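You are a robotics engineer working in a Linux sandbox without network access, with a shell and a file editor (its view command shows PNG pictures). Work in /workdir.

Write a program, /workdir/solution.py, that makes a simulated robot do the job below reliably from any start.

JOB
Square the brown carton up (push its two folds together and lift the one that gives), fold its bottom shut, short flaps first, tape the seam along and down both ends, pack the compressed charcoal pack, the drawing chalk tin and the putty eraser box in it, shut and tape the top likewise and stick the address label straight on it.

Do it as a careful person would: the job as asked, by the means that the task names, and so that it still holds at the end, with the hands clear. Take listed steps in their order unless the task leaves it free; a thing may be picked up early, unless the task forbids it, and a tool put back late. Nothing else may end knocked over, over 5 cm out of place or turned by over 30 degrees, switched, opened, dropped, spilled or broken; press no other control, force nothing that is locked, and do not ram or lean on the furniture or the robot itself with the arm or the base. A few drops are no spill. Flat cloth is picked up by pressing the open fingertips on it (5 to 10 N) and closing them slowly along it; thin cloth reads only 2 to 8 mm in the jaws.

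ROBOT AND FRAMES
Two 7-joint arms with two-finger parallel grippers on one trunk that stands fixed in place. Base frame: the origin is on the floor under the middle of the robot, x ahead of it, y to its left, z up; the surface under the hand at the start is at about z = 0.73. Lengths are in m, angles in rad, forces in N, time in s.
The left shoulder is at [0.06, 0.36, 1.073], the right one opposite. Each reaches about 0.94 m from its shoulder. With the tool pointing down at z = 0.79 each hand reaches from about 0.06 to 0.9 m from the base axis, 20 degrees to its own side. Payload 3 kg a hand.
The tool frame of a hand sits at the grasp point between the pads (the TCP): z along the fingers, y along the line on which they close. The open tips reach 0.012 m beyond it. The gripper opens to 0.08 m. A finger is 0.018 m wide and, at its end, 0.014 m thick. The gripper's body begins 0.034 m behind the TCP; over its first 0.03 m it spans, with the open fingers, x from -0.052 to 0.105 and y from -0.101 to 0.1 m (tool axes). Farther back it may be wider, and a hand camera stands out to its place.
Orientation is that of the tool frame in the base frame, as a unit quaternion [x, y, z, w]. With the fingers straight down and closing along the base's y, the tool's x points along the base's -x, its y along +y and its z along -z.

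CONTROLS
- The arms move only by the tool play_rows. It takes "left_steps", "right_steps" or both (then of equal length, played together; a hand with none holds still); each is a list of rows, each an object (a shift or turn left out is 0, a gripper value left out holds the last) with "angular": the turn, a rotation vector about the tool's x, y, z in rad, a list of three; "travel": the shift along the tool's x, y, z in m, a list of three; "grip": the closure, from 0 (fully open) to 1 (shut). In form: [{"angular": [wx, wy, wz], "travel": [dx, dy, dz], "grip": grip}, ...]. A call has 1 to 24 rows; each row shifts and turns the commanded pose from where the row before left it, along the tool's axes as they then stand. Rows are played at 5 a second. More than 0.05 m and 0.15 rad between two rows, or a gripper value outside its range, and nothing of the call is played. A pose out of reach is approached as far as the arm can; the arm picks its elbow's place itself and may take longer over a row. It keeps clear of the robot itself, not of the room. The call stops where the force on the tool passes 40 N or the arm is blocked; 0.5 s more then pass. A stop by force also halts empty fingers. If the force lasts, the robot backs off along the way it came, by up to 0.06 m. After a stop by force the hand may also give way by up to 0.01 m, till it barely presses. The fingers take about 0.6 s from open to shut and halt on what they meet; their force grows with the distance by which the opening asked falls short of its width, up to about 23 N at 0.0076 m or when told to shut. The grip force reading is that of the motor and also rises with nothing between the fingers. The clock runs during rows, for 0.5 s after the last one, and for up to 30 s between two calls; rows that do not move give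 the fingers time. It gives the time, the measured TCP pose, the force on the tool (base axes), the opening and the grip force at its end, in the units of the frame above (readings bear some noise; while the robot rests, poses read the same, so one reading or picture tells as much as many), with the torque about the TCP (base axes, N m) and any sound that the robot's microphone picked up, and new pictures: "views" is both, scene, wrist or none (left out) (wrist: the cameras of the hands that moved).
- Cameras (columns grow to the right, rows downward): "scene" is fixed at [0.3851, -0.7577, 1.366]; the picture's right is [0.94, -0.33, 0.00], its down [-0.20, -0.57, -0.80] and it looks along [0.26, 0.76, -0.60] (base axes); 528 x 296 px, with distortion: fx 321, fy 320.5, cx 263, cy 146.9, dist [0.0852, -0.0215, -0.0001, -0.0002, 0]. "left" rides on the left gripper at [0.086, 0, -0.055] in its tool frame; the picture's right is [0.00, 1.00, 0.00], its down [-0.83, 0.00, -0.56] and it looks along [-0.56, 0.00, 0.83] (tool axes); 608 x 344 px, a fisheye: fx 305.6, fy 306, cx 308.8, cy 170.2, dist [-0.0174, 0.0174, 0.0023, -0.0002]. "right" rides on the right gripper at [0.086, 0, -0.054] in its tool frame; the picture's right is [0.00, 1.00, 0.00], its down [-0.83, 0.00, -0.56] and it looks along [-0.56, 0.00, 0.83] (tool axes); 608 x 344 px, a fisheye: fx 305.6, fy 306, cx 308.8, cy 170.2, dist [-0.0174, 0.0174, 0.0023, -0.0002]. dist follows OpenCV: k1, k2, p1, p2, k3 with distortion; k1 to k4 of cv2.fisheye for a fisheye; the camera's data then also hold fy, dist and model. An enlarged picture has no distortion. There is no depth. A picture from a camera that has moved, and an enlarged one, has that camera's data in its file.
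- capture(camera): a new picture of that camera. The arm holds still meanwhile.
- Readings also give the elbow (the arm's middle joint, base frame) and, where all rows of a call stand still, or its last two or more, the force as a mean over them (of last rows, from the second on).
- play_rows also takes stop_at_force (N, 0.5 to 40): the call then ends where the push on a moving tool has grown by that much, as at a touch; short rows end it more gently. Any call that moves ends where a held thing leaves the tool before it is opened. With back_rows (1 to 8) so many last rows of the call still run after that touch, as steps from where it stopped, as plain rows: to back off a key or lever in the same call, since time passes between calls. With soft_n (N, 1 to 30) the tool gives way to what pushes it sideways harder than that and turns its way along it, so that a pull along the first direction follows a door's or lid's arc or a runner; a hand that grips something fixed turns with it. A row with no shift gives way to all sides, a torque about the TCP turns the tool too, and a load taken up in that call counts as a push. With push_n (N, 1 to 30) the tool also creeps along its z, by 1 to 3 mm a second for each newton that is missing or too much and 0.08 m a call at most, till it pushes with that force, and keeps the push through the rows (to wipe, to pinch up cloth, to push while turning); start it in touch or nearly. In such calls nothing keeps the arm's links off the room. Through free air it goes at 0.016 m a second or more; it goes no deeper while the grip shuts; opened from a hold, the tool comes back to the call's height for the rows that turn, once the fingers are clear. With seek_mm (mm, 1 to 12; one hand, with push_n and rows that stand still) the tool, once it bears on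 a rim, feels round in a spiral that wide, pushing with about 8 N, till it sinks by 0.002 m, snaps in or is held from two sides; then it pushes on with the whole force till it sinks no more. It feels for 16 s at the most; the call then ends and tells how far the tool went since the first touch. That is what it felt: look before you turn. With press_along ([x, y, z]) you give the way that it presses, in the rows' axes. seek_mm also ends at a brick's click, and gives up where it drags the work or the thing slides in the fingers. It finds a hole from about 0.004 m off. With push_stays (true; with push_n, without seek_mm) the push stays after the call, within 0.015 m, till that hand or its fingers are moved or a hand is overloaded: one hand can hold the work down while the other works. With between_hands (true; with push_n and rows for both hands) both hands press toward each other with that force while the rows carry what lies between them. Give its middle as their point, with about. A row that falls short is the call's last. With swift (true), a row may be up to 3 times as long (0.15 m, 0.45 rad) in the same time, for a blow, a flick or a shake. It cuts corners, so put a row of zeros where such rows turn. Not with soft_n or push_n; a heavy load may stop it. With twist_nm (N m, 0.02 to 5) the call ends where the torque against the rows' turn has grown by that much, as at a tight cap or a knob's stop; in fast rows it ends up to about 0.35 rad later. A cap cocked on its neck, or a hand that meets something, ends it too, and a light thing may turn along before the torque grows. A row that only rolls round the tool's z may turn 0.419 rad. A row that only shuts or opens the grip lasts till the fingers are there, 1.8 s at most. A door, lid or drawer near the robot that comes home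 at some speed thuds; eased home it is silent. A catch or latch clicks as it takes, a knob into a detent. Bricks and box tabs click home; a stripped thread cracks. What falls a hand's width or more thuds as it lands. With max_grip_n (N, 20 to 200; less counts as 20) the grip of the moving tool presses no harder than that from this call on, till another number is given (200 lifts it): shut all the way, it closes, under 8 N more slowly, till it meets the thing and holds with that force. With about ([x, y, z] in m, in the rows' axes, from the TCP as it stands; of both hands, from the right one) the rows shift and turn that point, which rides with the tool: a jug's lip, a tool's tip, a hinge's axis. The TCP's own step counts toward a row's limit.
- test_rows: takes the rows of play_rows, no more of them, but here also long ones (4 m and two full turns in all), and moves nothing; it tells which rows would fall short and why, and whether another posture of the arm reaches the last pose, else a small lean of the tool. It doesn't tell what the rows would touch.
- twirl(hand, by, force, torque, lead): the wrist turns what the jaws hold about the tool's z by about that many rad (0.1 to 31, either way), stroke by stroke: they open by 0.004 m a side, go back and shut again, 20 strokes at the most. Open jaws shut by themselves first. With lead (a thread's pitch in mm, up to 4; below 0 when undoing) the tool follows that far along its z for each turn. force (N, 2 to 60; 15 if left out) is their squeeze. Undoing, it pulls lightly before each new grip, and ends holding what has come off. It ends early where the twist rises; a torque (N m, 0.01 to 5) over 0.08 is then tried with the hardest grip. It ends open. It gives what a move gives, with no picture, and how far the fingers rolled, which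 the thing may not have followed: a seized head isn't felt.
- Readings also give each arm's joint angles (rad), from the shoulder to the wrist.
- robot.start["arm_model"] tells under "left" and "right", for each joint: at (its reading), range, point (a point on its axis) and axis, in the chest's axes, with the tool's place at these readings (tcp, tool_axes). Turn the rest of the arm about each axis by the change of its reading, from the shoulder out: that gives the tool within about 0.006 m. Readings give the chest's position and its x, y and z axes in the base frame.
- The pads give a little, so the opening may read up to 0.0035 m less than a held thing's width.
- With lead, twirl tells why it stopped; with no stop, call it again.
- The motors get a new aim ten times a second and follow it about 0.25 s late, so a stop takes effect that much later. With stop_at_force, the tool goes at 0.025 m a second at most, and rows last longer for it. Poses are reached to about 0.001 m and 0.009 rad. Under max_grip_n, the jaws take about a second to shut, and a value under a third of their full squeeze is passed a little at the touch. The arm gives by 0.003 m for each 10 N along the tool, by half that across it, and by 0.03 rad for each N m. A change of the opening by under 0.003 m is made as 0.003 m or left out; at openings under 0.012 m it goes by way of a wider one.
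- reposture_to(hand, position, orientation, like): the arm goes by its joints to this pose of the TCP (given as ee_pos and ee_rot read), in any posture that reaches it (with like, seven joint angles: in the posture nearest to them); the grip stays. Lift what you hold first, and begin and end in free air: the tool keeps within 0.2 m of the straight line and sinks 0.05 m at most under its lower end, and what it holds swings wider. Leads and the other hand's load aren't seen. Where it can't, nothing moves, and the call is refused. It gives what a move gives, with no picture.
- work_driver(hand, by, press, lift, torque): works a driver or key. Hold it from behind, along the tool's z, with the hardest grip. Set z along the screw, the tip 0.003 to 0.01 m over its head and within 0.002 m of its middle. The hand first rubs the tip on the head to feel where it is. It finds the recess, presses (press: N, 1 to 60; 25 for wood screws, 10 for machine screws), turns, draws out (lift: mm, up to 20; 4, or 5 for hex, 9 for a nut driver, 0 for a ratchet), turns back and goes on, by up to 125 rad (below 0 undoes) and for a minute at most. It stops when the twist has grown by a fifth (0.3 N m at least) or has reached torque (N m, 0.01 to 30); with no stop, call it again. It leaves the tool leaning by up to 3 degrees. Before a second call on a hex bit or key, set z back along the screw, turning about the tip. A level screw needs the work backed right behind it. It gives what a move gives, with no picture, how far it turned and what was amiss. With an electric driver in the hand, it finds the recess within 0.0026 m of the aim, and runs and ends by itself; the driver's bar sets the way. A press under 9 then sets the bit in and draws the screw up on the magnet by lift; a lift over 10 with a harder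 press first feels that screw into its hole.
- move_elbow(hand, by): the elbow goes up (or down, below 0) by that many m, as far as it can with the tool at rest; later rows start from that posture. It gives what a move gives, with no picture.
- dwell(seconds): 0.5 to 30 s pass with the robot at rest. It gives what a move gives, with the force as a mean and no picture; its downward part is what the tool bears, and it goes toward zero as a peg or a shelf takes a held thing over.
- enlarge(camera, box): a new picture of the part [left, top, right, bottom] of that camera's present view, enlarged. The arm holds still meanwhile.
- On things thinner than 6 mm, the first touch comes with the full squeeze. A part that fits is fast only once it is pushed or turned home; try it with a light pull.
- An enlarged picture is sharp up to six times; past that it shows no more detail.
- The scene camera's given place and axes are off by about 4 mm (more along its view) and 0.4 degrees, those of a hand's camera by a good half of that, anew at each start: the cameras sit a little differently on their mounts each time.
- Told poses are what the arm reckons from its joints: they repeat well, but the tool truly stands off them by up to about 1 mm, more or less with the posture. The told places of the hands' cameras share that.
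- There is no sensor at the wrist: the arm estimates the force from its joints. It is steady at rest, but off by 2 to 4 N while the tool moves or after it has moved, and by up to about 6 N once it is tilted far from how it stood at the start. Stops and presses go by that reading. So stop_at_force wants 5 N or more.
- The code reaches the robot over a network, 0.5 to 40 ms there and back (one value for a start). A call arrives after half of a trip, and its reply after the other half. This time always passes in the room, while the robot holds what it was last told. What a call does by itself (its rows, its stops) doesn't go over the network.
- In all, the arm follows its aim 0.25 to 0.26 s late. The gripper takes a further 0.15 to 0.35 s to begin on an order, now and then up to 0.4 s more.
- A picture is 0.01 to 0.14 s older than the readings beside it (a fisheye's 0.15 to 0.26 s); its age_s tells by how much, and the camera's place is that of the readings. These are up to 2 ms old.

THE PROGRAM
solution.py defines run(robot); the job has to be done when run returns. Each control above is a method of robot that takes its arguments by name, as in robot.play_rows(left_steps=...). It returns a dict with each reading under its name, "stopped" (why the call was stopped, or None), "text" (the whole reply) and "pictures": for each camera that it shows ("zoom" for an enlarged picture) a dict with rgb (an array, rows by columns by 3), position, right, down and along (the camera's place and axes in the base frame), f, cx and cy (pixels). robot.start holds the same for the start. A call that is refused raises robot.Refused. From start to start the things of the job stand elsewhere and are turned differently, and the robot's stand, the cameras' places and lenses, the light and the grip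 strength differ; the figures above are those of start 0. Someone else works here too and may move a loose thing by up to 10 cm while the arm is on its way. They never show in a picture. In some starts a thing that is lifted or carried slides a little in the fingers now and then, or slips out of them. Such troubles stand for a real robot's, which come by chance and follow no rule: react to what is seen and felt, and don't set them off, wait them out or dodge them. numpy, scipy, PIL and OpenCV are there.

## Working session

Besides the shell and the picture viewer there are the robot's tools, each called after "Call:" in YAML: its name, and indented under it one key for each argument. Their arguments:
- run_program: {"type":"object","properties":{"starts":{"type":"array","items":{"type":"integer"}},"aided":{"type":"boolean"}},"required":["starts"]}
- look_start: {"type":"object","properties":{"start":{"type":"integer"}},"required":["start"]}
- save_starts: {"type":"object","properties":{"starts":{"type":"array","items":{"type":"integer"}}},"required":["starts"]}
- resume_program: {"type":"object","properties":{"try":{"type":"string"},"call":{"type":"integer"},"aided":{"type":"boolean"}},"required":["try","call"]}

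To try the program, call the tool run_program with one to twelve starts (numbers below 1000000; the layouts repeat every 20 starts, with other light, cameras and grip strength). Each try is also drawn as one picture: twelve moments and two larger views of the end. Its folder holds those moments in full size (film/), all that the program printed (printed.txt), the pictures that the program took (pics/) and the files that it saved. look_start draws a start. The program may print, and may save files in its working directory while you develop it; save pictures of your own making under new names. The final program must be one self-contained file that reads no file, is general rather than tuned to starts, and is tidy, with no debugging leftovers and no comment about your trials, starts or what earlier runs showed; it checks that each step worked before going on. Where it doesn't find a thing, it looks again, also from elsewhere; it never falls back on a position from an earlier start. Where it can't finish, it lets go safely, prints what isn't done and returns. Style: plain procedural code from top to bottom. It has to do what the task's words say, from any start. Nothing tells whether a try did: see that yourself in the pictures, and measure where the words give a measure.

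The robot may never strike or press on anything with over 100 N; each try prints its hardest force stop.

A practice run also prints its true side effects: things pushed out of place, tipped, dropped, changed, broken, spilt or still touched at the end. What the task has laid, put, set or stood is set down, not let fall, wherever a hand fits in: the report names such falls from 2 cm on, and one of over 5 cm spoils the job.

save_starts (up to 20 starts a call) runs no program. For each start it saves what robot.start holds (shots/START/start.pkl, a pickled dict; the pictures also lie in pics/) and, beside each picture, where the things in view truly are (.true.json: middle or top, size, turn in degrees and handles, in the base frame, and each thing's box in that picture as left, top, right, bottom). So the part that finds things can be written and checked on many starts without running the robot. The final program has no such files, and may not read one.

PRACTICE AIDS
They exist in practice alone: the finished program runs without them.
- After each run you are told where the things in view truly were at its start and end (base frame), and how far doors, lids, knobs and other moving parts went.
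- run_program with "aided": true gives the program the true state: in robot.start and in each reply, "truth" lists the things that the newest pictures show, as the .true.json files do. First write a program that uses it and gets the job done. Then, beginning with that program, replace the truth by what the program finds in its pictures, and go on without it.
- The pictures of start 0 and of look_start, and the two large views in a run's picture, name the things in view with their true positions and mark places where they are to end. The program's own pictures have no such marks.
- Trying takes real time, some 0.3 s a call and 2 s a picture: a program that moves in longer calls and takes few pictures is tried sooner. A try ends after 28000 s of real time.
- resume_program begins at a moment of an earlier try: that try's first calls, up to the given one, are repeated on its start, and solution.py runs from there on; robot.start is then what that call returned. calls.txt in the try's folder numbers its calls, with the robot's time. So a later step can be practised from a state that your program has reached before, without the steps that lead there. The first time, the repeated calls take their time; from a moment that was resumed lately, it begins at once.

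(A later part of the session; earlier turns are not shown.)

```bash
cd /workdir; cat src/a_head.py src/b_shapes.py src/d_vision.py
```

```text
"""Makes up a carton, packs it, tapes it and labels it with two arms.

Poses are 4 x 4 matrices in the base frame. Lengths are in m, angles in degrees, forces in N.
A carton's frame lies in the middle of its four walls, x along the seam and z up.
"""
import cv2
import numpy as np
from scipy.optimize import least_squares
from scipy.spatial.transform import Rotation

LEFT, RIGHT = "left", "right"
HANDS = (LEFT, RIGHT)
SIDE = {LEFT: 1, RIGHT: -1}
X, Y, Z = np.eye(3)
TABLE = 0.73
TIP = 0.012                    # the fingertips reach this far beyond the TCP
FINGER_HALF = 0.009
JAWS = 0.08

CARD = 0.0035
HALF_LENGTH, HALF_WIDTH = 0.11, 0.08       # inside
LONG_HINGE, SHORT_HINGE = 0.0455, 0.042    # above the middle of the walls
LONG_FLAP, SHORT_FLAP = 0.0815, 0.08
ON_FLAPS = LONG_HINGE + LONG_FLAP          # height of the middle while it stands on open flaps
ON_BOTTOM = LONG_HINGE + CARD / 2
LID = LONG_HINGE + CARD
FLAT_HALF = HALF_LENGTH + HALF_WIDTH
ASKEW = -40                    # the carton's turn at which each hand reaches one short flap

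ROLLER = np.array([0.142, -0.047, 0.032])  # in the tape gun's frame, as it lies on its side
HANDLE = np.array([-0.042, -0.0125, 0.028])
LABEL_SIZE = (0.114, 0.076)
LABEL_TOP = TABLE + 0.075
LABEL_TAB = LABEL_SIZE[0] / 3  # the end that is held and bends up

STATE = {}


class Trouble(Exception):
    """A step did not go as it should."""


# ---------------------------------------------------------------- geometry

def shift(x=0.0, y=0.0, z=0.0):
    pose = np.eye(4)
    pose[:3, 3] = x, y, z
    return pose


def turn(axis, degrees):
    pose = np.eye(4)
    pose[:3, :3] = Rotation.from_rotvec(np.radians(degrees) * axis).as_matrix()
    return pose


def placed(x, y, z, yaw):
    return shift(x, y, z) @ turn(Z, yaw)


def raised(pose, height):
    return shift(z=height) @ pose


def apply(pose, points):
    return np.asarray(points, float) @ pose[:3, :3].T + pose[:3, 3]


def yaw_of(pose):
    return np.degrees(np.arctan2(pose[1, 0], pose[0, 0]))


def wrap(degrees, period=360):
    return (degrees + period / 2) % period - period / 2


def sin(degrees):
    return np.sin(np.radians(degrees))


def cos(degrees):
    return np.cos(np.radians(degrees))


def rotation_between(a, b):
    return Rotation.from_matrix(a[:3, :3].T @ b[:3, :3]).as_rotvec()


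def apart(a, b):
    """Distance and angle between two poses."""
    return np.linalg.norm(a[:3, 3] - b[:3, 3]), np.degrees(np.linalg.norm(rotation_between(a, b)))


def blend(a, b, share):
    pose = a @ turn(rotation_between(a, b), np.degrees(share))
    pose[:3, 3] = a[:3, 3] + share * (b[:3, 3] - a[:3, 3])
    return pose


DOWN = turn(Y, 180)            # fingers down, the hand's camera toward -x


def fingertip(point, attitude, along_x=0.0, along_y=0.0):
    """The tool pose that puts a spot of the fingertips' plane at a point."""
    return shift(*point) @ attitude @ DOWN @ shift(-along_x, -along_y, -TIP)


# ---------------------------------------------------------------- where the hands go on the carton

def flap_pinch(side, outward):
    """Jaws on the edge of a long flap that leans outward by that angle."""
    hinge = shift(0, side * HALF_WIDTH, LONG_HINGE) @ turn(X, -side * outward)
    return hinge @ shift(0, side * CARD / 2, LONG_FLAP - 0.016) @ DOWN


def short_flap_push(hand, angle, reach):
    """One finger of the open hand on the outside of a short flap that is folded in by that angle."""
    end = -SIDE[hand]
    hinge = shift(end * HALF_LENGTH, 0, SHORT_HINGE) @ turn(Y, -end * angle)
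    point = apply(hinge, (end * 0.0115, 0, reach))
    return shift(*point) @ turn(Y, end * 25) @ turn(Z, 90) @ DOWN @ shift(0, -end * 0.047, -0.005)


def long_flap_push(hand, angle, reach):
    """Both fingers on the outside of a long flap that is folded in by that angle."""
    point = apply(shift(-HALF_WIDTH, 0, LONG_HINGE) @ turn(Y, angle), (-0.0145, 0, reach))
    return turn(Z, -90 * SIDE[hand]) @ shift(*point) @ turn(Y, -35) @ DOWN @ shift(z=-0.003)


def long_flap_spread(hand, outward, reach=0.06):
    """Both fingers on the inside of a long flap that leans outward by that angle."""
    point = apply(shift(-HALF_WIDTH, 0, LONG_HINGE) @ turn(Y, -outward), (0, 0, reach))
    return turn(Z, -90 * SIDE[hand]) @ fingertip(point, turn(Y, -20), FINGER_HALF)


def seam_hold(height):
    """A finger on each long flap at the seam's near end."""
    return fingertip((-0.06, 0, LID + height), turn(Y, -25), FINGER_HALF)


def side_hold(height):
    """Both fingers on the left long flap, out of the tape gun's way."""
    return turn(Z, -90) @ fingertip((-0.062, 0, LID + height), turn(Y, -35), FINGER_HALF)


def wall_press(hand, gap, roll, lean):
    """Fingertips end on against a long wall. At roll 0 the cameras hang down; lean lifts the wrists."""
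    point = (-HALF_WIDTH - CARD - gap - FINGER_HALF * abs(sin(lean)), 0, 0)
    return turn(Y, roll) @ turn(Z, -90 * SIDE[hand]) @ fingertip(point, turn(Y, lean - 90))


def roller_at(along, height, lean):
    """The tape gun's frame with its roller over the seam and its handle leaning toward the robot."""
    upright = np.eye(4)
    upright[:3, :3] = np.column_stack([-Z, X, -Y])
    return shift(along, 0, LID + height) @ turn(Y, -lean) @ upright @ shift(*-ROLLER)


def label_hold(crease, pitch):
    """Jaws on the label's tab, pitched down along the label; crease is the frame where the tab ends."""
    return crease @ turn(Y, pitch - 90) @ turn(Z, -90) @ DOWN @ shift(z=-0.02 - TIP)


# ---------------------------------------------------------------- shapes, as arrays of four-cornered faces

BLOCK_FACES = np.array([[[int(bit) for bit in f"{corner:03b}"] for corner in face] for face in
                        ((0, 1, 3, 2), (4, 5, 7, 6), (0, 1, 5, 4), (2, 3, 7, 6), (0, 2, 6, 4), (1, 3, 7, 5))])


def block(pose, low, high):
    return apply(pose, np.where(BLOCK_FACES, high, low))


def carton_shape(corner=90, upper=(0, 0, 0, 0), lower=0):
    """corner is the angle between the walls; upper, how far the left, right, far and near flaps are folded in."""
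    x, y = HALF_WIDTH * cos(corner), HALF_WIDTH * sin(corner)
    walls = ((placed(x, y, 0, 0), HALF_LENGTH, LONG_HINGE, LONG_FLAP),
             (placed(-x, -y, 0, 180), HALF_LENGTH, LONG_HINGE, LONG_FLAP),
             (placed(HALF_LENGTH, 0, 0, corner - 180), HALF_WIDTH, SHORT_HINGE, SHORT_FLAP),
             (placed(-HALF_LENGTH, 0, 0, corner), HALF_WIDTH, SHORT_HINGE, SHORT_FLAP))
    faces = []
    for (wall, half, hinge, flap), fold in zip(walls, upper):
        faces.append(block(wall, (-half, 0, -hinge), (half, CARD, hinge)))
        for end, angle in ((wall, fold), (wall @ turn(Y, 180), lower)):
            faces.append(block(end @ shift(z=hinge) @ turn(X, angle), (0.002 - half, 0, 0), (half - 0.002, CARD, flap)))
    return np.concatenate(faces)


def lying_frame(x, y, yaw, corner):
    """The carton's frame when it lies on the long wall whose middle is at x, y."""
    return placed(x, y, TABLE + CARD, yaw) @ turn(X, 90) @ shift(HALF_WIDTH * cos(corner), HALF_WIDTH * sin(corner))


def lying_shape(x, y, yaw, corner):
    return apply(lying_frame(x, y, yaw, corner), carton_shape(corner))


def flat_shape(x, y, yaw, corner=2):
    """The flat carton, with the middle between its two folds at x, y."""
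    return lying_shape(x - HALF_WIDTH * cos(yaw), y - HALF_WIDTH * sin(yaw), yaw, corner)


def gun_shape(pose):
    """The tape gun's red parts: its handle, and the hub of the roll."""
    rim = [(0.035 + HUB[0] * cos(a), 0.0135 + HUB[0] * sin(a), HUB[1]) for a in range(0, 361, 20)]
    hub = [[(0.035, 0.0135, HUB[1])] + rim[i:i + 3] for i in range(0, 18, 2)]
    return np.concatenate([block(pose, *HANDLE_BOX), apply(pose, hub)])


def item_shape(pose, size):
    """A box whose frame lies in the middle of its underside."""
    return block(pose, (-size[0] / 2, -size[1] / 2, 0), (size[0] / 2, size[1] / 2, size[2]))


def label_shape(pose):
    return item_shape(pose, (*LABEL_SIZE, 0))[-1:]


# ---------------------------------------------------------------- seeing

def ramp(values, zero, one):
    return np.clip((values - zero) / (one - zero), 0, 1)


def project(view, points):
    """Fisheye pixels of points in the base frame."""
    x, y, z = np.moveaxis(apply(np.linalg.inv(view["camera"]), points), -1, 0)
    radius = np.hypot(x, y) + 1e-9
    angle = np.arctan2(radius, z)
    scale = angle * np.polyval([*view["dist"][3::-1], 1], angle ** 2) / radius
    return np.stack([view["cx"] + view["f"] * x * scale, view["cy"] + view["fy"] * y * scale], axis=-1)


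def make_view(hand, picture, tool, opening):
    """A picture with its camera's pose, its colours balanced on the green table, and the fingers blanked out."""
    view = {key: picture[key] for key in ("f", "fy", "cx", "cy", "dist")}
    told = np.eye(4)
    told[:3] = np.column_stack([picture[key] for key in ("right", "down", "along", "position")])
    told[:3, :3] = Rotation.from_matrix(told[:3, :3]).as_matrix()
    view.update(hand=hand, told=told, camera=told @ STATE["mount"][hand])

    logs = np.log(cv2.GaussianBlur(np.asarray(picture["rgb"], np.float32), (0, 0), 0.6) + 3)
    red, blue = logs[..., 0] - logs[..., 1], logs[..., 2] - logs[..., 1]
    greenish = (red > -0.36) & (red < -0.12) & (blue < 0.03) & (logs[..., 1] > 3.7)
    if greenish.mean() > 0.08:
        STATE["green"][hand] = np.median(logs[greenish], axis=0)
    logs = logs - STATE["green"][hand]
    view.update(red=logs[..., 0] - logs[..., 1] - 0.21, blue=logs[..., 2] - logs[..., 1] - 0.14,
                light=logs.mean(axis=2), hidden=np.zeros(red.shape, np.uint8))

    for side in (-1, 1):
        finger = [(x, side * (opening / 2 + y), z) for x in (-0.014, 0.014)
                  for y, z in ((-0.002, 0.015), (0.018, 0.015), (-0.002, -0.034), (0.042, -0.034))]
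        cv2.fillConvexPoly(view["hidden"], cv2.convexHull(project(view, apply(tool, finger)).astype(np.int32)), 1)
    return view


def colour_map(view, colour):
    """How well each pixel fits a colour, from 0 to 1; not a number where the fingers hide the view."""
    red, blue, light = view["red"], view["blue"], view["light"]
    yellow = np.minimum(ramp(blue, -0.35, -0.75), ramp(red + 0.3 * blue, 0.06, -0.02))
    if colour == "brown":
        fits = np.minimum(ramp(red, -0.15, 0.13), ramp(blue, -0.1, -0.22)) * (1 - yellow)
    elif colour == "green":
        fits = ramp(np.hypot(red + 0.21, blue + 0.14), 0.18, 0.1)
    elif colour == "orange":
        fits = np.minimum(ramp(red, 0.22, 0.36), ramp(blue, -0.45, -0.7))
    elif colour == "red":
        fits = np.minimum(ramp(red, 0.3, 0.8), ramp(red + blue, -0.1, 0.5))
    elif colour == "yellow":
        fits = yellow * ramp(red, -0.12, 0)
    elif colour == "teal":
        fits = ramp(red, -0.22, -0.5) * ramp(light, -1.6, -1.2)
    elif colour == "black":
        fits = ramp(light, -0.45, -0.95) * ramp(np.hypot(red, blue), 0.3, 0.2)
    else:
        fits = ramp(light, 0.15, 0.55) * ramp(np.hypot(red, blue), 0.26, 0.1)
    if colour in ("yellow", "teal", "black", "white"):
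        fits = cv2.morphologyEx(fits, cv2.MORPH_CLOSE, cv2.getStructuringElement(cv2.MORPH_ELLIPSE, (9, 9)))
    return np.where(view["hidden"], np.nan, fits).astype(np.float32)


def sample(view, colour, points):
    """The colour's fit at a table of points in the base frame; not a number where they are out of sight."""
    if ("map", colour) not in view:
        view["map", colour] = colour_map(view, colour)
    pixels = project(view, points).astype(np.float32)
    return cv2.remap(view["map", colour], pixels[..., 0], pixels[..., 1], cv2.INTER_LINEAR, borderValue=np.nan)


def on_edges(faces, edge, share):
    starts, ends = faces.reshape(-1, 3), np.roll(faces, -1, axis=1).reshape(-1, 3)
    return starts[edge] + share[:, None] * (ends - starts)[edge]


def outline(faces, view):
    """Spots on a shape's outline in a view: each one's edge, its share along that edge, and the way outward."""
    eye = view["camera"][:3, 3]
    runs = (np.roll(faces, -1, axis=1) - faces).reshape(-1, 3)
    counts = np.round(np.linalg.norm(runs, axis=1) / 0.008).astype(int)
    edge = np.repeat(np.arange(len(runs)), counts)
    share = np.concatenate([(np.arange(count) + 0.5) / max(count, 1) for count in counts])
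    rays = on_edges(faces, edge, share) - eye
    across = np.cross(runs[edge], rays)
    across /= np.linalg.norm(across, axis=1, keepdims=True)
    fences = np.cross(faces - eye, runs.reshape(faces.shape)).reshape(-1, 3)

    def covered(step):
        sides = ((rays + step * across) @ fences.T > 0).reshape(len(rays), -1, 4).sum(axis=2)
        return (sides % 4 == 0).any(axis=1)

    ahead, behind = covered(0.0003) | covered(0.005), covered(-0.0003) | covered(-0.005)
    keep = ahead != behind
    return edge[keep], share[keep], np.where(ahead[:, None], -across, across)[keep]


def edge_targets(faces, view, colour, span):
    """Where the colour ends near each visible spot of the outline, as (edge, share, way outward, point, offset)."""
    edge, share, outward = outline(faces, view)
    points = on_edges(faces, edge, share)
    offsets = np.arange(-span - 0.004, span + 0.00401, 0.00025)
    profiles = sample(view, colour, points[:, None] + offsets[:, None] * outward[:, None])
    seen = ~np.isnan(profiles[:, np.abs(offsets) < 0.004]).any(axis=1)
    kernel = np.sign(np.arange(16, -17, -1)) * np.hanning(35)[1:-1]
    drops = np.lib.stride_tricks.sliding_window_view(profiles, 33, axis=1) @ kernel / kernel[:16].sum()
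    drops = np.nan_to_num(drops) * (1 - 0.3 * np.abs(offsets[16:-16]) / span)
    found = seen & (drops.max(axis=1) > 0.2)
    offset = offsets[16:-16][drops.argmax(axis=1)]
    targets = points + offset[:, None] * outward
    match = (found & (np.abs(offset) < 0.003)).sum() / max(seen.sum(), 0.4 * len(seen), 1)
    return edge[found], share[found], outward[found], targets[found], match


def fit(views, colour, shape, guess, spread, spans=(0.02, 0.012, 0.006, 0.004)):
    """Adjusts a shape's numbers till its outline lies on the colour's edges. Gives them, and the share that matches."""
    guess, spread = np.array(guess, float), np.array(spread, float)
    steps = np.zeros(len(guess))
    for span in spans:
        targets = [edge_targets(shape(*guess + steps * spread), view, colour, span) for view in views]

        def misses(trial):
            faces = shape(*guess + trial * spread)
            return np.concatenate([trial] + [1000 * np.sum((on_edges(faces, edge, share) - points) * outward, axis=1)
                                             for edge, share, outward, points, _ in targets])

        steps = least_squares(misses, steps, loss="cauchy", f_scale=200 * span, max_nfev=8).x
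    numbers = guess + steps * spread
    return numbers, np.mean([edge_targets(shape(*numbers), view, colour, 0.006)[-1] for view in views])


def search(views, colour, shape, guess, reach, yaws, step):
    """The x, y and yaw on a grid round the guess at which the shape best fits the colour."""
    line = np.arange(-np.ceil(reach / step), np.ceil(reach / step) + 1) * step
    moves = np.array([(x, y, 0) for x in line for y in line if np.hypot(x, y) < reach + step])
    best = (-np.inf, guess)
    for yaw in yaws:
        faces = shape(*guess[:2], guess[2] + yaw, *guess[3:])
        scores = np.zeros(len(moves))
        for view in views:
            edge, share, outward = outline(faces, view)
            pick = np.linspace(0, len(edge) - 1, 60).astype(int)
            points = on_edges(faces, edge[pick], share[pick]) + moves[:, None]
            for side in (-1, 1):
                fits = sample(view, colour, points + side * step * outward[pick])
                scores -= side * np.nan_to_num(fits - 0.5).mean(axis=1)
        if scores.max() > best[0]:
            x, y, _ = moves[scores.argmax()]
            best = (scores.max(), (guess[0] + x, guess[1] + y, guess[2] + yaw, *guess[3:]))
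    return best[1]
```

```bash
cd /workdir; cat lib0.py
```

```text
import numpy as np, cv2, time, pickle
from scipy.spatial.transform import Rotation as Rot
np.set_printoptions(suppress=True,linewidth=160)
class Halt(Exception): pass
def run(robot):
    begin(robot)
    try: job()
    except Halt: shot('halt'); state('halt')
def Rz(a): return Rot.from_euler('z',a).as_matrix()
def Ry(a): return Rot.from_euler('y',a).as_matrix()
def Rx(a): return Rot.from_euler('x',a).as_matrix()
def RV(axis,a): return Rot.from_rotvec(np.array(axis,float)/np.linalg.norm(axis)*a).as_matrix()
def V(*a): return np.array(a,float)
def unit(v): return np.array(v,float)/np.linalg.norm(v)
DOWN=np.diag([-1.,1.,-1.]); UP=V(0,0,1)
D=np.pi/180
TZ=0.73
S={'cmd':{},'n':0}
L,R_='left','right'
def tool(z,x):
    z=unit(z); x=unit(np.array(x,float)-z*np.dot(x,z)); return np.column_stack([x,np.cross(z,x),z])
def note(r):
    S['r']={**S.get('r',{}),**r}
    if r.get('truth'):
        tr=r['truth']; tr=tr['things'] if isinstance(tr,dict) else tr
        S['fresh']={t['name']:t for t in tr}
        S.setdefault('T',{}).update(S['fresh'])
    return r
def begin(robot):
    S['robot']=robot; note(robot.start)
    for h in (L,R_): S['cmd'][h]=pose(h)
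def pose(h):
    r=S['r']; return np.array(r[h+'_ee_pos']),Rot.from_quat(r[h+'_ee_rot']).as_matrix()
def force(h): return np.array(S['r'][h+'_contact_force'])
def ang(R0,R1): return Rot.from_matrix(R0.T@R1).magnitude()
def between(a,b,t):
    return a[0]+(b[0]-a[0])*t, a[1]@Rot.from_rotvec(Rot.from_matrix(a[1].T@b[1]).as_rotvec()*t).as_matrix()
def play(paths,grip=None,v=0.045,w=0.14,quiet=False,**kw):
    """paths: hand -> equal-length lists of (p,R) key poses"""
    hands=list(paths); n=len(paths[hands[0]])
    cur={h:S['cmd'][h] for h in hands}; seq={h:[] for h in hands}
    for k in range(n):
        m=max(max(np.linalg.norm(paths[h][k][0]-cur[h][0])/v,ang(cur[h][1],paths[h][k][1])/w) for h in hands)
        m=max(1,int(np.ceil(m-1e-6)))
        for h in hands:
            seq[h]+=[between(cur[h],paths[h][k],(i+1)/m) for i in range(m)]; cur[h]=paths[h][k]
    N=len(seq[hands[0]])
    for i in range(0,N,24):
        args={}
        for h in hands:
            p0,R0=S['cmd'][h]; rows=[]
            for p,R in seq[h][i:i+24]:
                row={'travel':(R0.T@(p-p0)).tolist(),'angular':Rot.from_matrix(R0.T@R).as_rotvec().tolist()}
                if grip and h in grip: row['grip']=float(grip[h])
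                rows.append(row); p0,R0=p,R
            args[h+'_steps']=rows; S['cmd'][h]=(p0,R0)
        r=note(S['robot'].play_rows(**args,**kw)); S['n']+=1
        extra=[l for l in r['text'].split('\n') if not l.startswith(('time','left_','right_','chest','left joints','right joints'))]
        if extra and not r['stopped']: print('TEXT',extra)
        if not r['stopped'] and any(np.linalg.norm(pose(h)[0]-S['cmd'][h][0])>0.02 or ang(pose(h)[1],S['cmd'][h][1])>0.08 for h in hands):
            print('SHORT',[(pose(h)[0],S['r'][h+'_joint angles']) for h in hands]); raise Halt()
        if r['stopped']:
            print('STOPPED',r['stopped'])
            for h in hands: print('   ',h,pose(h)[0],'aim',cur[h][0].round(4),'F',r[h+'_contact_force'],'M',r[h+'_moment'],r[h+'_joint angles'])
            for h in hands: S['cmd'][h]=pose(h)
            if 'stop_at_force' not in kw: raise Halt()
            break
    if not quiet and not S.get('hush'):
        for h in hands:
            q,Q=pose(h); print(f"#{S['n']}",h[0],q.round(4),'err',((q-cur[h][0])*1000).round(1),round(ang(Q,cur[h][1]),3),'F',r[h+'_contact_force'],'op',r[h+'_opening'])
    return r
def move(h,p,R=None,grip=None,**kw):
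    return play({h:[(np.array(p,float),S['cmd'][h][1] if R is None else R)]},None if grip is None else {h:grip},**kw)
def shift(h,d,**kw): return move(h,S['cmd'][h][0]+np.array(d,float),**kw)
def setgrip(h,g,**kw): return move(h,S['cmd'][h][0],grip=g,**kw)
def dwell(t):
    r=note(S['robot'].dwell(seconds=t)); S['n']+=1; return r
def save(name,pic):
    cv2.imwrite(name+'.png',np.asarray(pic['rgb'])[:,:,::-1]); pickle.dump(pic,open(name+'.pkl','wb'))
CAMP=np.array([0.086,0,-0.055]); CAMA=np.array([-0.5631,0,0.8264])
def look_pose(target,dist,az,el):
    R=Rz(az)@Ry((el-55.73*D))@DOWN
    c=np.array(target)-dist*(R@CAMA)
    return c-R@CAMP,R
def shot(name,cam='scene',box=None):
    rb=S['robot']; S['n']+=1
    if box is None: r=note(rb.capture(camera=cam)); p=r['pictures'][cam]
    else: r=note(rb.enlarge(camera=cam,box=[int(b) for b in box])); p=r['pictures']['zoom']
    save(name,p); return p
def sshot(name,c,half=0.22):
    p=S.get('scene') or S['robot'].start['pictures'].get('scene')
    if p is None: p=shot('scene')
    S['scene']=p
    d=np.array(c)-p['position']; z=d@p['along']; u=p['cx']+p['f']*(d@p['right'])/z; v=p['cy']+p['f']*(d@p['down'])/z; r=p['f']*half/z
    return shot(name,'scene',(max(0,u-r),max(0,v-r),min(527,u+r),min(295,v+r)))
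def state(tag=''):
    T=S.get('fresh',{}); c=T.get('brown carton')
    s=' '.join(''.join(w[0] for w in k.split()[2:])+'=%.0f'%t['now'] for k,t in sorted(T.items()) if 'now' in t and abs(t['now'])>1.5 and 'back wall' not in k and 'right wall' not in k)
    print('  ST',tag,'t=%.0f'%S['r']['time'],s,(c['centre'],c['yaw'],c['tilt']) if c else '')
ROLLER=V(0.142,-0.047,0.032)
def gun_hand(roller,u,beta,grasp):
    """tool pose that puts the roller's middle at roller, handle leaning beta toward u"""
    x=-UP*np.cos(beta)-u*np.sin(beta); y=-u*np.cos(beta)+UP*np.sin(beta); G=np.column_stack([x,y,np.cross(x,y)])
    return roller+G@(grasp[0]-ROLLER), G@grasp[1]
def gun_truth(h=R_):
    g=S['fresh'].get('red tape gun')
    if g:
        p,R=pose(h); print('  gun in hand',(R.T@(V(*g['centre'])-p)*1000).round(0),(R.T@(V(*g['handles'][0])-p)*1000).round(0),g['centre'],g['yaw'],g['tilt'])
def fm(h): print('   F',S['r'][h+'_contact_force'],'M',S['r'][h+'_moment'],'op',S['r'][h+'_opening'],S['r'][h+'_grasp_force'],'q',S['r'][h+'_joint angles'])
def carton():
    c=S['T']['brown carton']; a=c['yaw']*D; ex=V(np.cos(a),np.sin(a),0)
    return V(*c['centre'][:2],TZ),ex,np.cross(UP,ex)
def theta():
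    T=S['fresh']
    for k in ('left','right','back'):
        if f'brown carton {k} wall' in T:
            t=T[f'brown carton {k} wall']['now']; return (180-t if k=='back' else t)*D

GRASP=(V(-0.042,-0.0125,0.028),DOWN)
def gun_frame():
    g=S['T']['red tape gun']; GR=Rz(g['yaw']*D)
    return V(*g['centre'][:2],TZ)+GR@V(0,-0.0047,0),GR
def take_gun(G0,GR):
    p=G0+GR@GRASP[0]; R=GR@GRASP[1]
    play({R_:[(p+0.15*UP,R),(p+0.03*UP,R),(p+0.01*UP,R),(p,R)]},{R_:0.3},quiet=True); setgrip(R_,1,quiet=True); shift(R_,0.1*UP,v=0.025,quiet=True)
def lay_gun(G0,GR):
    p=G0+GR@GRASP[0]; R=GR@GRASP[1]
    play({R_:[(p+0.1*UP,R),(p+0.02*UP,R),(p+0.008*UP,R),(p+0.003*UP,R),(p,R)]},quiet=True); setgrip(R_,0.3,quiet=True); shift(R_,0.15*UP,quiet=True)

def open_tube(O,ex,slide,top=135,hold=8):
    A=O-0.11*ex; C=O+0.27*ex; gap=0.05; la=25*D
    RL=tool(-UP,-ex)
    def attitude(la):
        z=-UP*np.cos(la)-ex*np.sin(la); y=-ex*np.cos(la)+UP*np.sin(la); return np.column_stack([np.cross(y,z),y,z])
    RR=attitude(la)
    pl=A-0.020*ex+0.0135*UP; pr=C+0.011*ex+(0.0015+0.014*np.sin(la))*UP-RR@V(0,-gap/2,0.012)
    play({L:[(pl+0.15*UP,RL),(pl+0.02*UP,RL)],R_:[(pr+0.15*UP,RR),(pr+0.02*UP,RR)]},{L:0.4,R_:1-gap/0.08},quiet=True)
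    play({L:[(pl,RL)],R_:[(pr,RR)]},v=0.01,quiet=True)
    play({L:[(pl+0.014*ex,RL)],R_:[(pr-0.014*ex,RR)]},v=0.005,quiet=True)
    shift(R_,0.018*UP,v=0.005,quiet=True)
    tot=0.003
    for k in range(12):
        d=0.002; tot+=d
        play({h:[(S['cmd'][h][0]+s*d*ex,S['cmd'][h][1])] for h,s in ((L,1),(R_,-1))},v=0.005,quiet=True)
        f=(force(R_)-force(L))@ex/2
        if theta()>4*D or f>31: break
    print('gave',f,theta()/D)
    def a(t): return A+slide*np.interp(t,(30,90),(0,1))*ex
    def fold(t): return a(t)+0.22*ex+0.0035*UP+0.16*(np.cos(t*D)*ex+np.sin(t*D)*UP)
    def rp(t,sq=0,pen=0):
        R=attitude(np.interp(t,(50,90),(25,3))*D)
        return fold(t)+(0.001*np.sin(t*D)-sq)*ex-(0.001+pen)*UP-R@V(0,-gap/2,0.012),R
    def lp(t,sq=0): return a(t)+(sq+min(-0.009,0.058/np.tan(t*D)-0.0035/np.sin(t*D)-0.051))*ex+0.0135*UP,RL
    play({R_:[rp(14,tot),rp(20,0.005),rp(30,0.001)],L:[lp(14,tot),lp(20,0.004),lp(30,0.001)]},v=0.01,quiet=True); state()
    for ts in ((40,50,55,60),(70,80,90)):
        play({R_:[rp(t) for t in ts],L:[lp(t) for t in ts]},v=0.015); state()
    play({R_:[rp(90,0,0.003)]},v=0.003); state()
    p=S['cmd'][L][0]
    play({L:[(p-0.02*ex,RL),(p+0.08*UP-0.06*ex,RL),(p+0.25*UP-0.2*ex,RL)]},quiet=True); state()
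    play({R_:[rp(t,0,0.003) for t in range(95,top+1,5)]},v=0.01); state()
    dwell(hold)
    play({R_:[rp(t,0,0.0025) for t in range(top-5,89,-5)]},v=0.01); state()
    move(R_,*rp(90,0,-0.008),v=0.002,quiet=True)
    shift(R_,0.06*UP,quiet=True); state('rest')
def squeezer(h,c,w,half,roll,cone):
    inw=-w if h==L else w; x=RV(w,roll*D)@-UP
    R=tool(inw*np.cos(cone*D)+x*np.sin(cone*D),x); e=-0.009*np.sign(cone)
    return c-inw*half+e*x-R@V(e,0,0.012),R
def flip(c,w,c1,pen=0.005,h0=0.112,k=12):
    sq=lambda seq:{h:[squeezer(h,V(*q[:2],TZ+z),w,0.0835+d,r,kk) for q,z,d,r,kk in seq] for h in (L,R_)}
    play(sq([(c,0.26,0.05,0,45),(c,h0+0.03,0.025,0,30),(c,h0,0.01,0,k)]),{L:0.15,R_:0.15}); state(); fm(L); fm(R_)
    play(sq([(c,h0,-pen,0,k)]),v=0.006); state('grip'); print(force(L),force(R_))
    play(sq([(c,0.13,-pen,0,k),(c,0.18,-pen,0,0.01)]),v=0.015,w=0.08); state('up'); print(force(L),force(R_))
    for r0 in (0,45,90,135):
        play(sq([(c+(c1-c)*r/180,0.18,-pen,r,0) for r in range(r0+15,r0+46,15)]),w=0.1); state(r0+45); print(force(L),force(R_))
    h1=0.176-h0
    play(sq([(c1,0.18,-pen,180,-0.01),(c1,0.14,-pen,180,-k),(c1,h1+0.01,-pen,180,-k)]),v=0.02,w=0.08); state('low'); print(force(L),force(R_))
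    play(sq([(c1,h1-0.001,-pen,180,-k)]),v=0.004); state('down'); fm(L); fm(R_)
    play(sq([(c1,h1,0.01,180,-k)]),v=0.004)
    play(sq([(c1,h1+0.02,0.04,180,-22),(c1,0.25,0.08,180,-22)])); state()
def park_gun():
    move(R_,V(0.52,-0.47,1.02),DOWN,quiet=True); shot('gun',R_)
    G0,GR=gun_frame(); S['gun0']=(G0,GR)
    take_gun(G0,GR); S['gun']=(V(G0[0]-0.04,-0.70,TZ),Rz(10*D)); lay_gun(*S['gun'])

def flap_grip(c,n,w,a,r=0.066):
    """hand pose that pinches the long flap of wall w at end n, opened outward by a"""
    d=n*np.cos(a)+w*np.sin(a); o=w*np.cos(a)-n*np.sin(a)
    return c+0.08*w+0.0455*n+r*d+0.00175*o, tool(-d,np.cross(n,w))
def tip_up(c,n,c1,psi):
    w1=V(np.cos(psi),np.sin(psi),0)
    w=UP; p,R=flap_grip(c,n,w,0)
    play({L:[(V(0.5,0.0,1.08),tool(-UP,V(0,1,0))),(p+0.07*n+0.06*UP,R),(p+0.05*n,R),(p,R)]},{L:0.3},quiet=True); state()
    setgrip(L,1); fm(L)
    ax=np.cross(n,w); path=[]
    yaw=psi-np.arctan2(-n[1],-n[0])
    e=flap_grip(c1,UP,w1,0)[0]; mid=V(min(c1[0],0.58),c1[1]+0.03,0)
    for t,s,up in ((15,0,.003),(30,0,.008),(45,0,.01),(60,0,.01),(75,0.1,.012),(90,0.4,.015),(90,1,.015)):
        Q=Rz(yaw*s)@RV(ax,t*D); nn,ww=Q@n,Q@w
        q,R=flap_grip(V(0,0,TZ+up+0.127*abs(nn[2])+0.0835*abs(ww[2])),nn,ww,0)
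        q[:2]=(p+(mid-p)*t/90+(e-mid)*s)[:2]; path.append((q,R))
    play({L:path},v=0.02,w=0.1); state()
    move(L,*flap_grip(c1,UP,w1,0),v=0.005); state()
    setgrip(L,0.5,quiet=True); shift(L,V(0,0,0.04),quiet=True); shift(L,V(-0.08,0.08,0.04),quiet=True); state()

def tip_pose(pt,R,gap,side,edge=0):
    """pose that puts the pad-side tip edge of one finger at pt"""
    return pt-R@V(edge,side*gap/2,0.012),R

def stand():
    """middle, long axis and cross axis of the standing carton from the truth"""
    c=S['T']['brown carton']; a=c['yaw']*D; ex=V(np.cos(a),np.sin(a),0)
    T=S['T']; P=[V(*T['brown carton %s wall'%k]['centre']) for k in ('back',)]
    m=(V(*c['centre'])+P[0])/2
    if ex@V(1,-1,0)<0: ex=-ex
    return m,ex,np.cross(UP,ex)
def short_pose(h,c,l,phi,r=0.05,tau=25*D):
    e=l if h==R_ else -l; w=np.cross(UP,l)
    R=tool(-UP*np.cos(tau)-e*np.sin(tau),-w); side=np.sign(-e@R[:,1])
    d=UP*np.cos(phi*D)-e*np.sin(phi*D); o=e*np.cos(phi*D)+UP*np.sin(phi*D)
    return c+0.11*e+0.042*UP+r*d+0.0115*o-R@V(0,side*0.047,0.005),R
def long_pose(h,c,l,phi,r=0.055,tau=35*D):
    e=np.cross(UP,l)*(1 if h==L else -1)
    R=tool(-UP*np.cos(tau)-e*np.sin(tau),e)
    d=UP*np.cos(phi*D)-e*np.sin(phi*D); o=e*np.cos(phi*D)+UP*np.sin(phi*D)
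    return c+0.08*e+0.0455*UP+r*d+0.0145*o-R@V(0,0,0.003),R
def both(f,seq): return {h:[f(h,*a) for a in seq] for h in (L,R_)}
def lifted(pR,d): return pR[0]+np.array(d,float),pR[1]
def fold_short(c,l,top=153):
    sp=lambda h,phi,r=0.055:short_pose(h,c,l,phi,r)
    play({h:[lifted(sp(h,-25),0.1*UP),sp(h,-25,0.06)] for h in (L,R_)},{L:0,R_:0},quiet=True)
    play(both(sp,[(a,np.interp(a,(0,90,150),(0.06,0.05,0.04))) for a in list(range(0,top-4,10))+[top]]),v=0.01); state('in'); print(force(L),force(R_))
    dwell(8)
    play(both(sp,[(a,0.045) for a in range(140,69,-10)]),v=0.02)
    play({h:[lifted(sp(h,60),0.14*UP)] for h in (L,R_)}); state('rest')
def fold_long(c,l,a0=-30):
    lp=lambda h,phi,r=0.06:long_pose(h,c,l,phi,r)
    play({L:[(V(0.55,0.0,1.05),DOWN)],R_:[(V(0.55,-0.4,1.05),DOWN)]})
    play({h:[lifted(lp(h,a0,0.11),0.15*UP),lp(h,a0,0.11),lp(h,a0)] for h in (L,R_)},{L:0.1,R_:0.1}); state()
    for a in list(range(a0+15,91,15))+[94]:
        play(both(lp,[(a,0.06-a/90*0.01)]),v=0.01); state(a); print(force(L),force(R_))
    dwell(8)
    play(both(lp,[(a,0.05) for a in (75,60,45,30)]),v=0.02); state('rest')
    play({h:[lifted(lp(h,20),0.1*UP)] for h in (L,R_)})
def carry(c,w,c1,psi,lift=0.004,a=0):
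    def grip(c,w):
        p,R=flap_grip(c,UP,-w,a); return p,R@Rz(np.pi)
    p,R=grip(c,w); a0=np.arctan2(w[1],w[0])
    play({R_:[(p-0.08*R[:,2],R),(p-0.02*R[:,2],R),(p,R)]},{R_:0.4}); setgrip(R_,1); fm(R_)
    path=[]
    for s in np.linspace(0,1,5):
        b=a0+(psi-a0)*s; path.append(grip(c+(c1-c)*s+lift*UP,V(np.cos(b),np.sin(b),0)))
    play({R_:path+[lifted(path[-1],-lift*UP)]},v=0.015,w=0.08); state('carried'); fm(R_)
    setgrip(R_,0.5); shift(R_,-0.05*path[-1][1][:,2]); shift(R_,0.1*UP)
def straddle(c,u,a,depth,tau=25*D):
    R=tool(-UP*np.cos(tau)-u*np.sin(tau),u)
    return c+a*u+(0.049-depth)*UP-R@V(0.009,0,0.012),R
def side_hold(c,u,a,depth,tau=35*D,s=0.062):
    w=np.cross(u,UP); R=tool(-UP*np.cos(tau)-w*np.sin(tau),w)
    return c+a*u+s*w+(0.049-depth)*UP-R@V(0.009,0,0.012),R
def splay_pose(h,c,l,a,r=0.06,tau=20*D):
    e=np.cross(UP,l)*(1 if h==L else -1)
    R=tool(-UP*np.cos(tau)-e*np.sin(tau),e)
    return c+0.08*e+0.0455*UP+r*(UP*np.cos(a*D)+e*np.sin(a*D))-R@V(0.009,0,0.012),R
def splay(c,l,top=85):
    sp=lambda h,a,r=0.06:splay_pose(h,c,l,a,r)
    play({h:[lifted(sp(h,-18),0.06*UP),sp(h,-18,0.066)] for h in (L,R_)},{L:0.1,R_:0.1}); state()
    for seq in ((0,15,30),(45,60,75,top)):
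        play(both(sp,[(a,) for a in seq]),v=0.015); state(); print(force(L),force(R_))
    dwell(6)
    play(both(sp,[(a,) for a in (70,55,40,25)]),v=0.02)
    play({h:[lifted(sp(h,25),0.08*UP)] for h in (L,R_)}); state('splayed')
def pack(name,c,l,floor,tau,depth=0.013,off=-0.003,fall=0.0):
    t=S['T'][name]; a=t['yaw']*D; x=V(np.cos(a),np.sin(a),0)
    if x@V(-1,-1,0)<0: x=-x
    top=t['centre'][2]+t['size'][2]/2; hgt=t['size'][2]
    att=lambda x:tool(-UP*np.cos(tau)+x*np.sin(tau),x)
    R=att(x); p=V(*t['centre'][:2],top-depth)-R@V(0,0,0.012)+0.009*np.sin(tau)*0*UP
    q=p-V(*t['centre'][:2],top-hgt)
    g=1-(t['size'][1]+0.022)/0.08
    play({L:[(V(*p[:2],1.0),R),(p+0.03*UP,R),(p+0.01*UP,R),(p,R)]},{L:max(g,0)}); setgrip(L,1); fm(L)
    play({L:[(p+0.03*UP,R)]},v=0.015); move(L,V(*p[:2],0.98)); dwell(0.5); fm(L)
    x1=-np.cross(UP,l); R1=att(x1); p1=V(*c[:2],floor+fall)+R1@R.T@q+off*x1
    play({L:[(V(*p1[:2],0.98),R1),(p1+0.08*UP,R1)]}); state(); fm(L)
    for d in (0.05,0.03,0.015,0.005,0):
        move(L,p1+d*UP,v=0.008); state(d); print(force(L))
    sshot('in_'+name.split()[-1],c+0.05*UP)
    setgrip(L,max(g+0.08,0)); move(L,p1+0.08*UP,v=0.015); move(L,V(*p1[:2],0.98)); state(); print(S['T'][name])
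def tape(c,u):
    """c: middle of the walls; the shut face is on top"""
    top=c+0.049*UP
    g=lambda a,z,b:gun_hand(top+a*u+z*UP,u,b*D,GRASP)
    play({R_:[(V(0.5,-0.5,1.05),DOWN)],L:[(V(0.55,-0.1,1.05),DOWN)]})
    play({L:[straddle(c,u,0.06,-0.1),straddle(c,u,0.06,-0.05)]},{L:0.2})
    move(L,*straddle(c,u,0.06,0.005),v=0.01); state('held'); fm(L)
    move(R_,V(0.5,-0.68,1.0),DOWN); S['gun']=(V(0.634,-0.696,TZ)+Rz(10*D)@V(0,-0.0047,0),Rz(10*D))
    take_gun(*S['gun'])
    play({R_:[(V(0.6,-0.55,1.05),DOWN),lifted(g(-0.15,0.03,0),V(0,-0.15,0.0)),g(-0.15,0.03,0),g(-0.15,-0.03,0)]}); state('gun')
    play({R_:[g(-0.135,-0.05,0),g(-0.122,-0.05,0)]},v=0.005); fm(R_)
    play({R_:[g(-0.122,0,0),g(-0.1195,0.006,0),g(-0.1135,0.009,0),g(-0.06,0.007,0)]},v=0.01); state('half'); fm(R_)
    shift(L,0.012*UP,v=0.004)
    play({L:[straddle(c,u,0.08,-0.06),lifted(side_hold(c,u,0.0,-0.06),0.12*np.cross(u,UP)),side_hold(c,u,0.0,-0.02)]}); move(L,*side_hold(c,u,0,0.005),v=0.006); state('side'); fm(L)
    play({R_:[g(0,0.007,0),g(0.06,0.007,25),g(0.1135,0.008,55),g(0.1195,0.006,55),g(0.122,0,55),g(0.122,-0.05,55)]},v=0.01,w=0.08); state('end'); fm(R_)
    for b in (45,38,30): play({R_:[g(0.122,-0.05,b)]},w=0.04)
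    play({R_:[g(0.14,-0.05,30),g(0.17,-0.03,30),g(0.17,0.06,30)]},v=0.02); state('taped')
    shift(L,0.02*UP,v=0.01); shift(L,V(0,0.1,0.1))
    play({R_:[(V(0.5,-0.5,1.0),DOWN)]}); lay_gun(*S['gun'])
```

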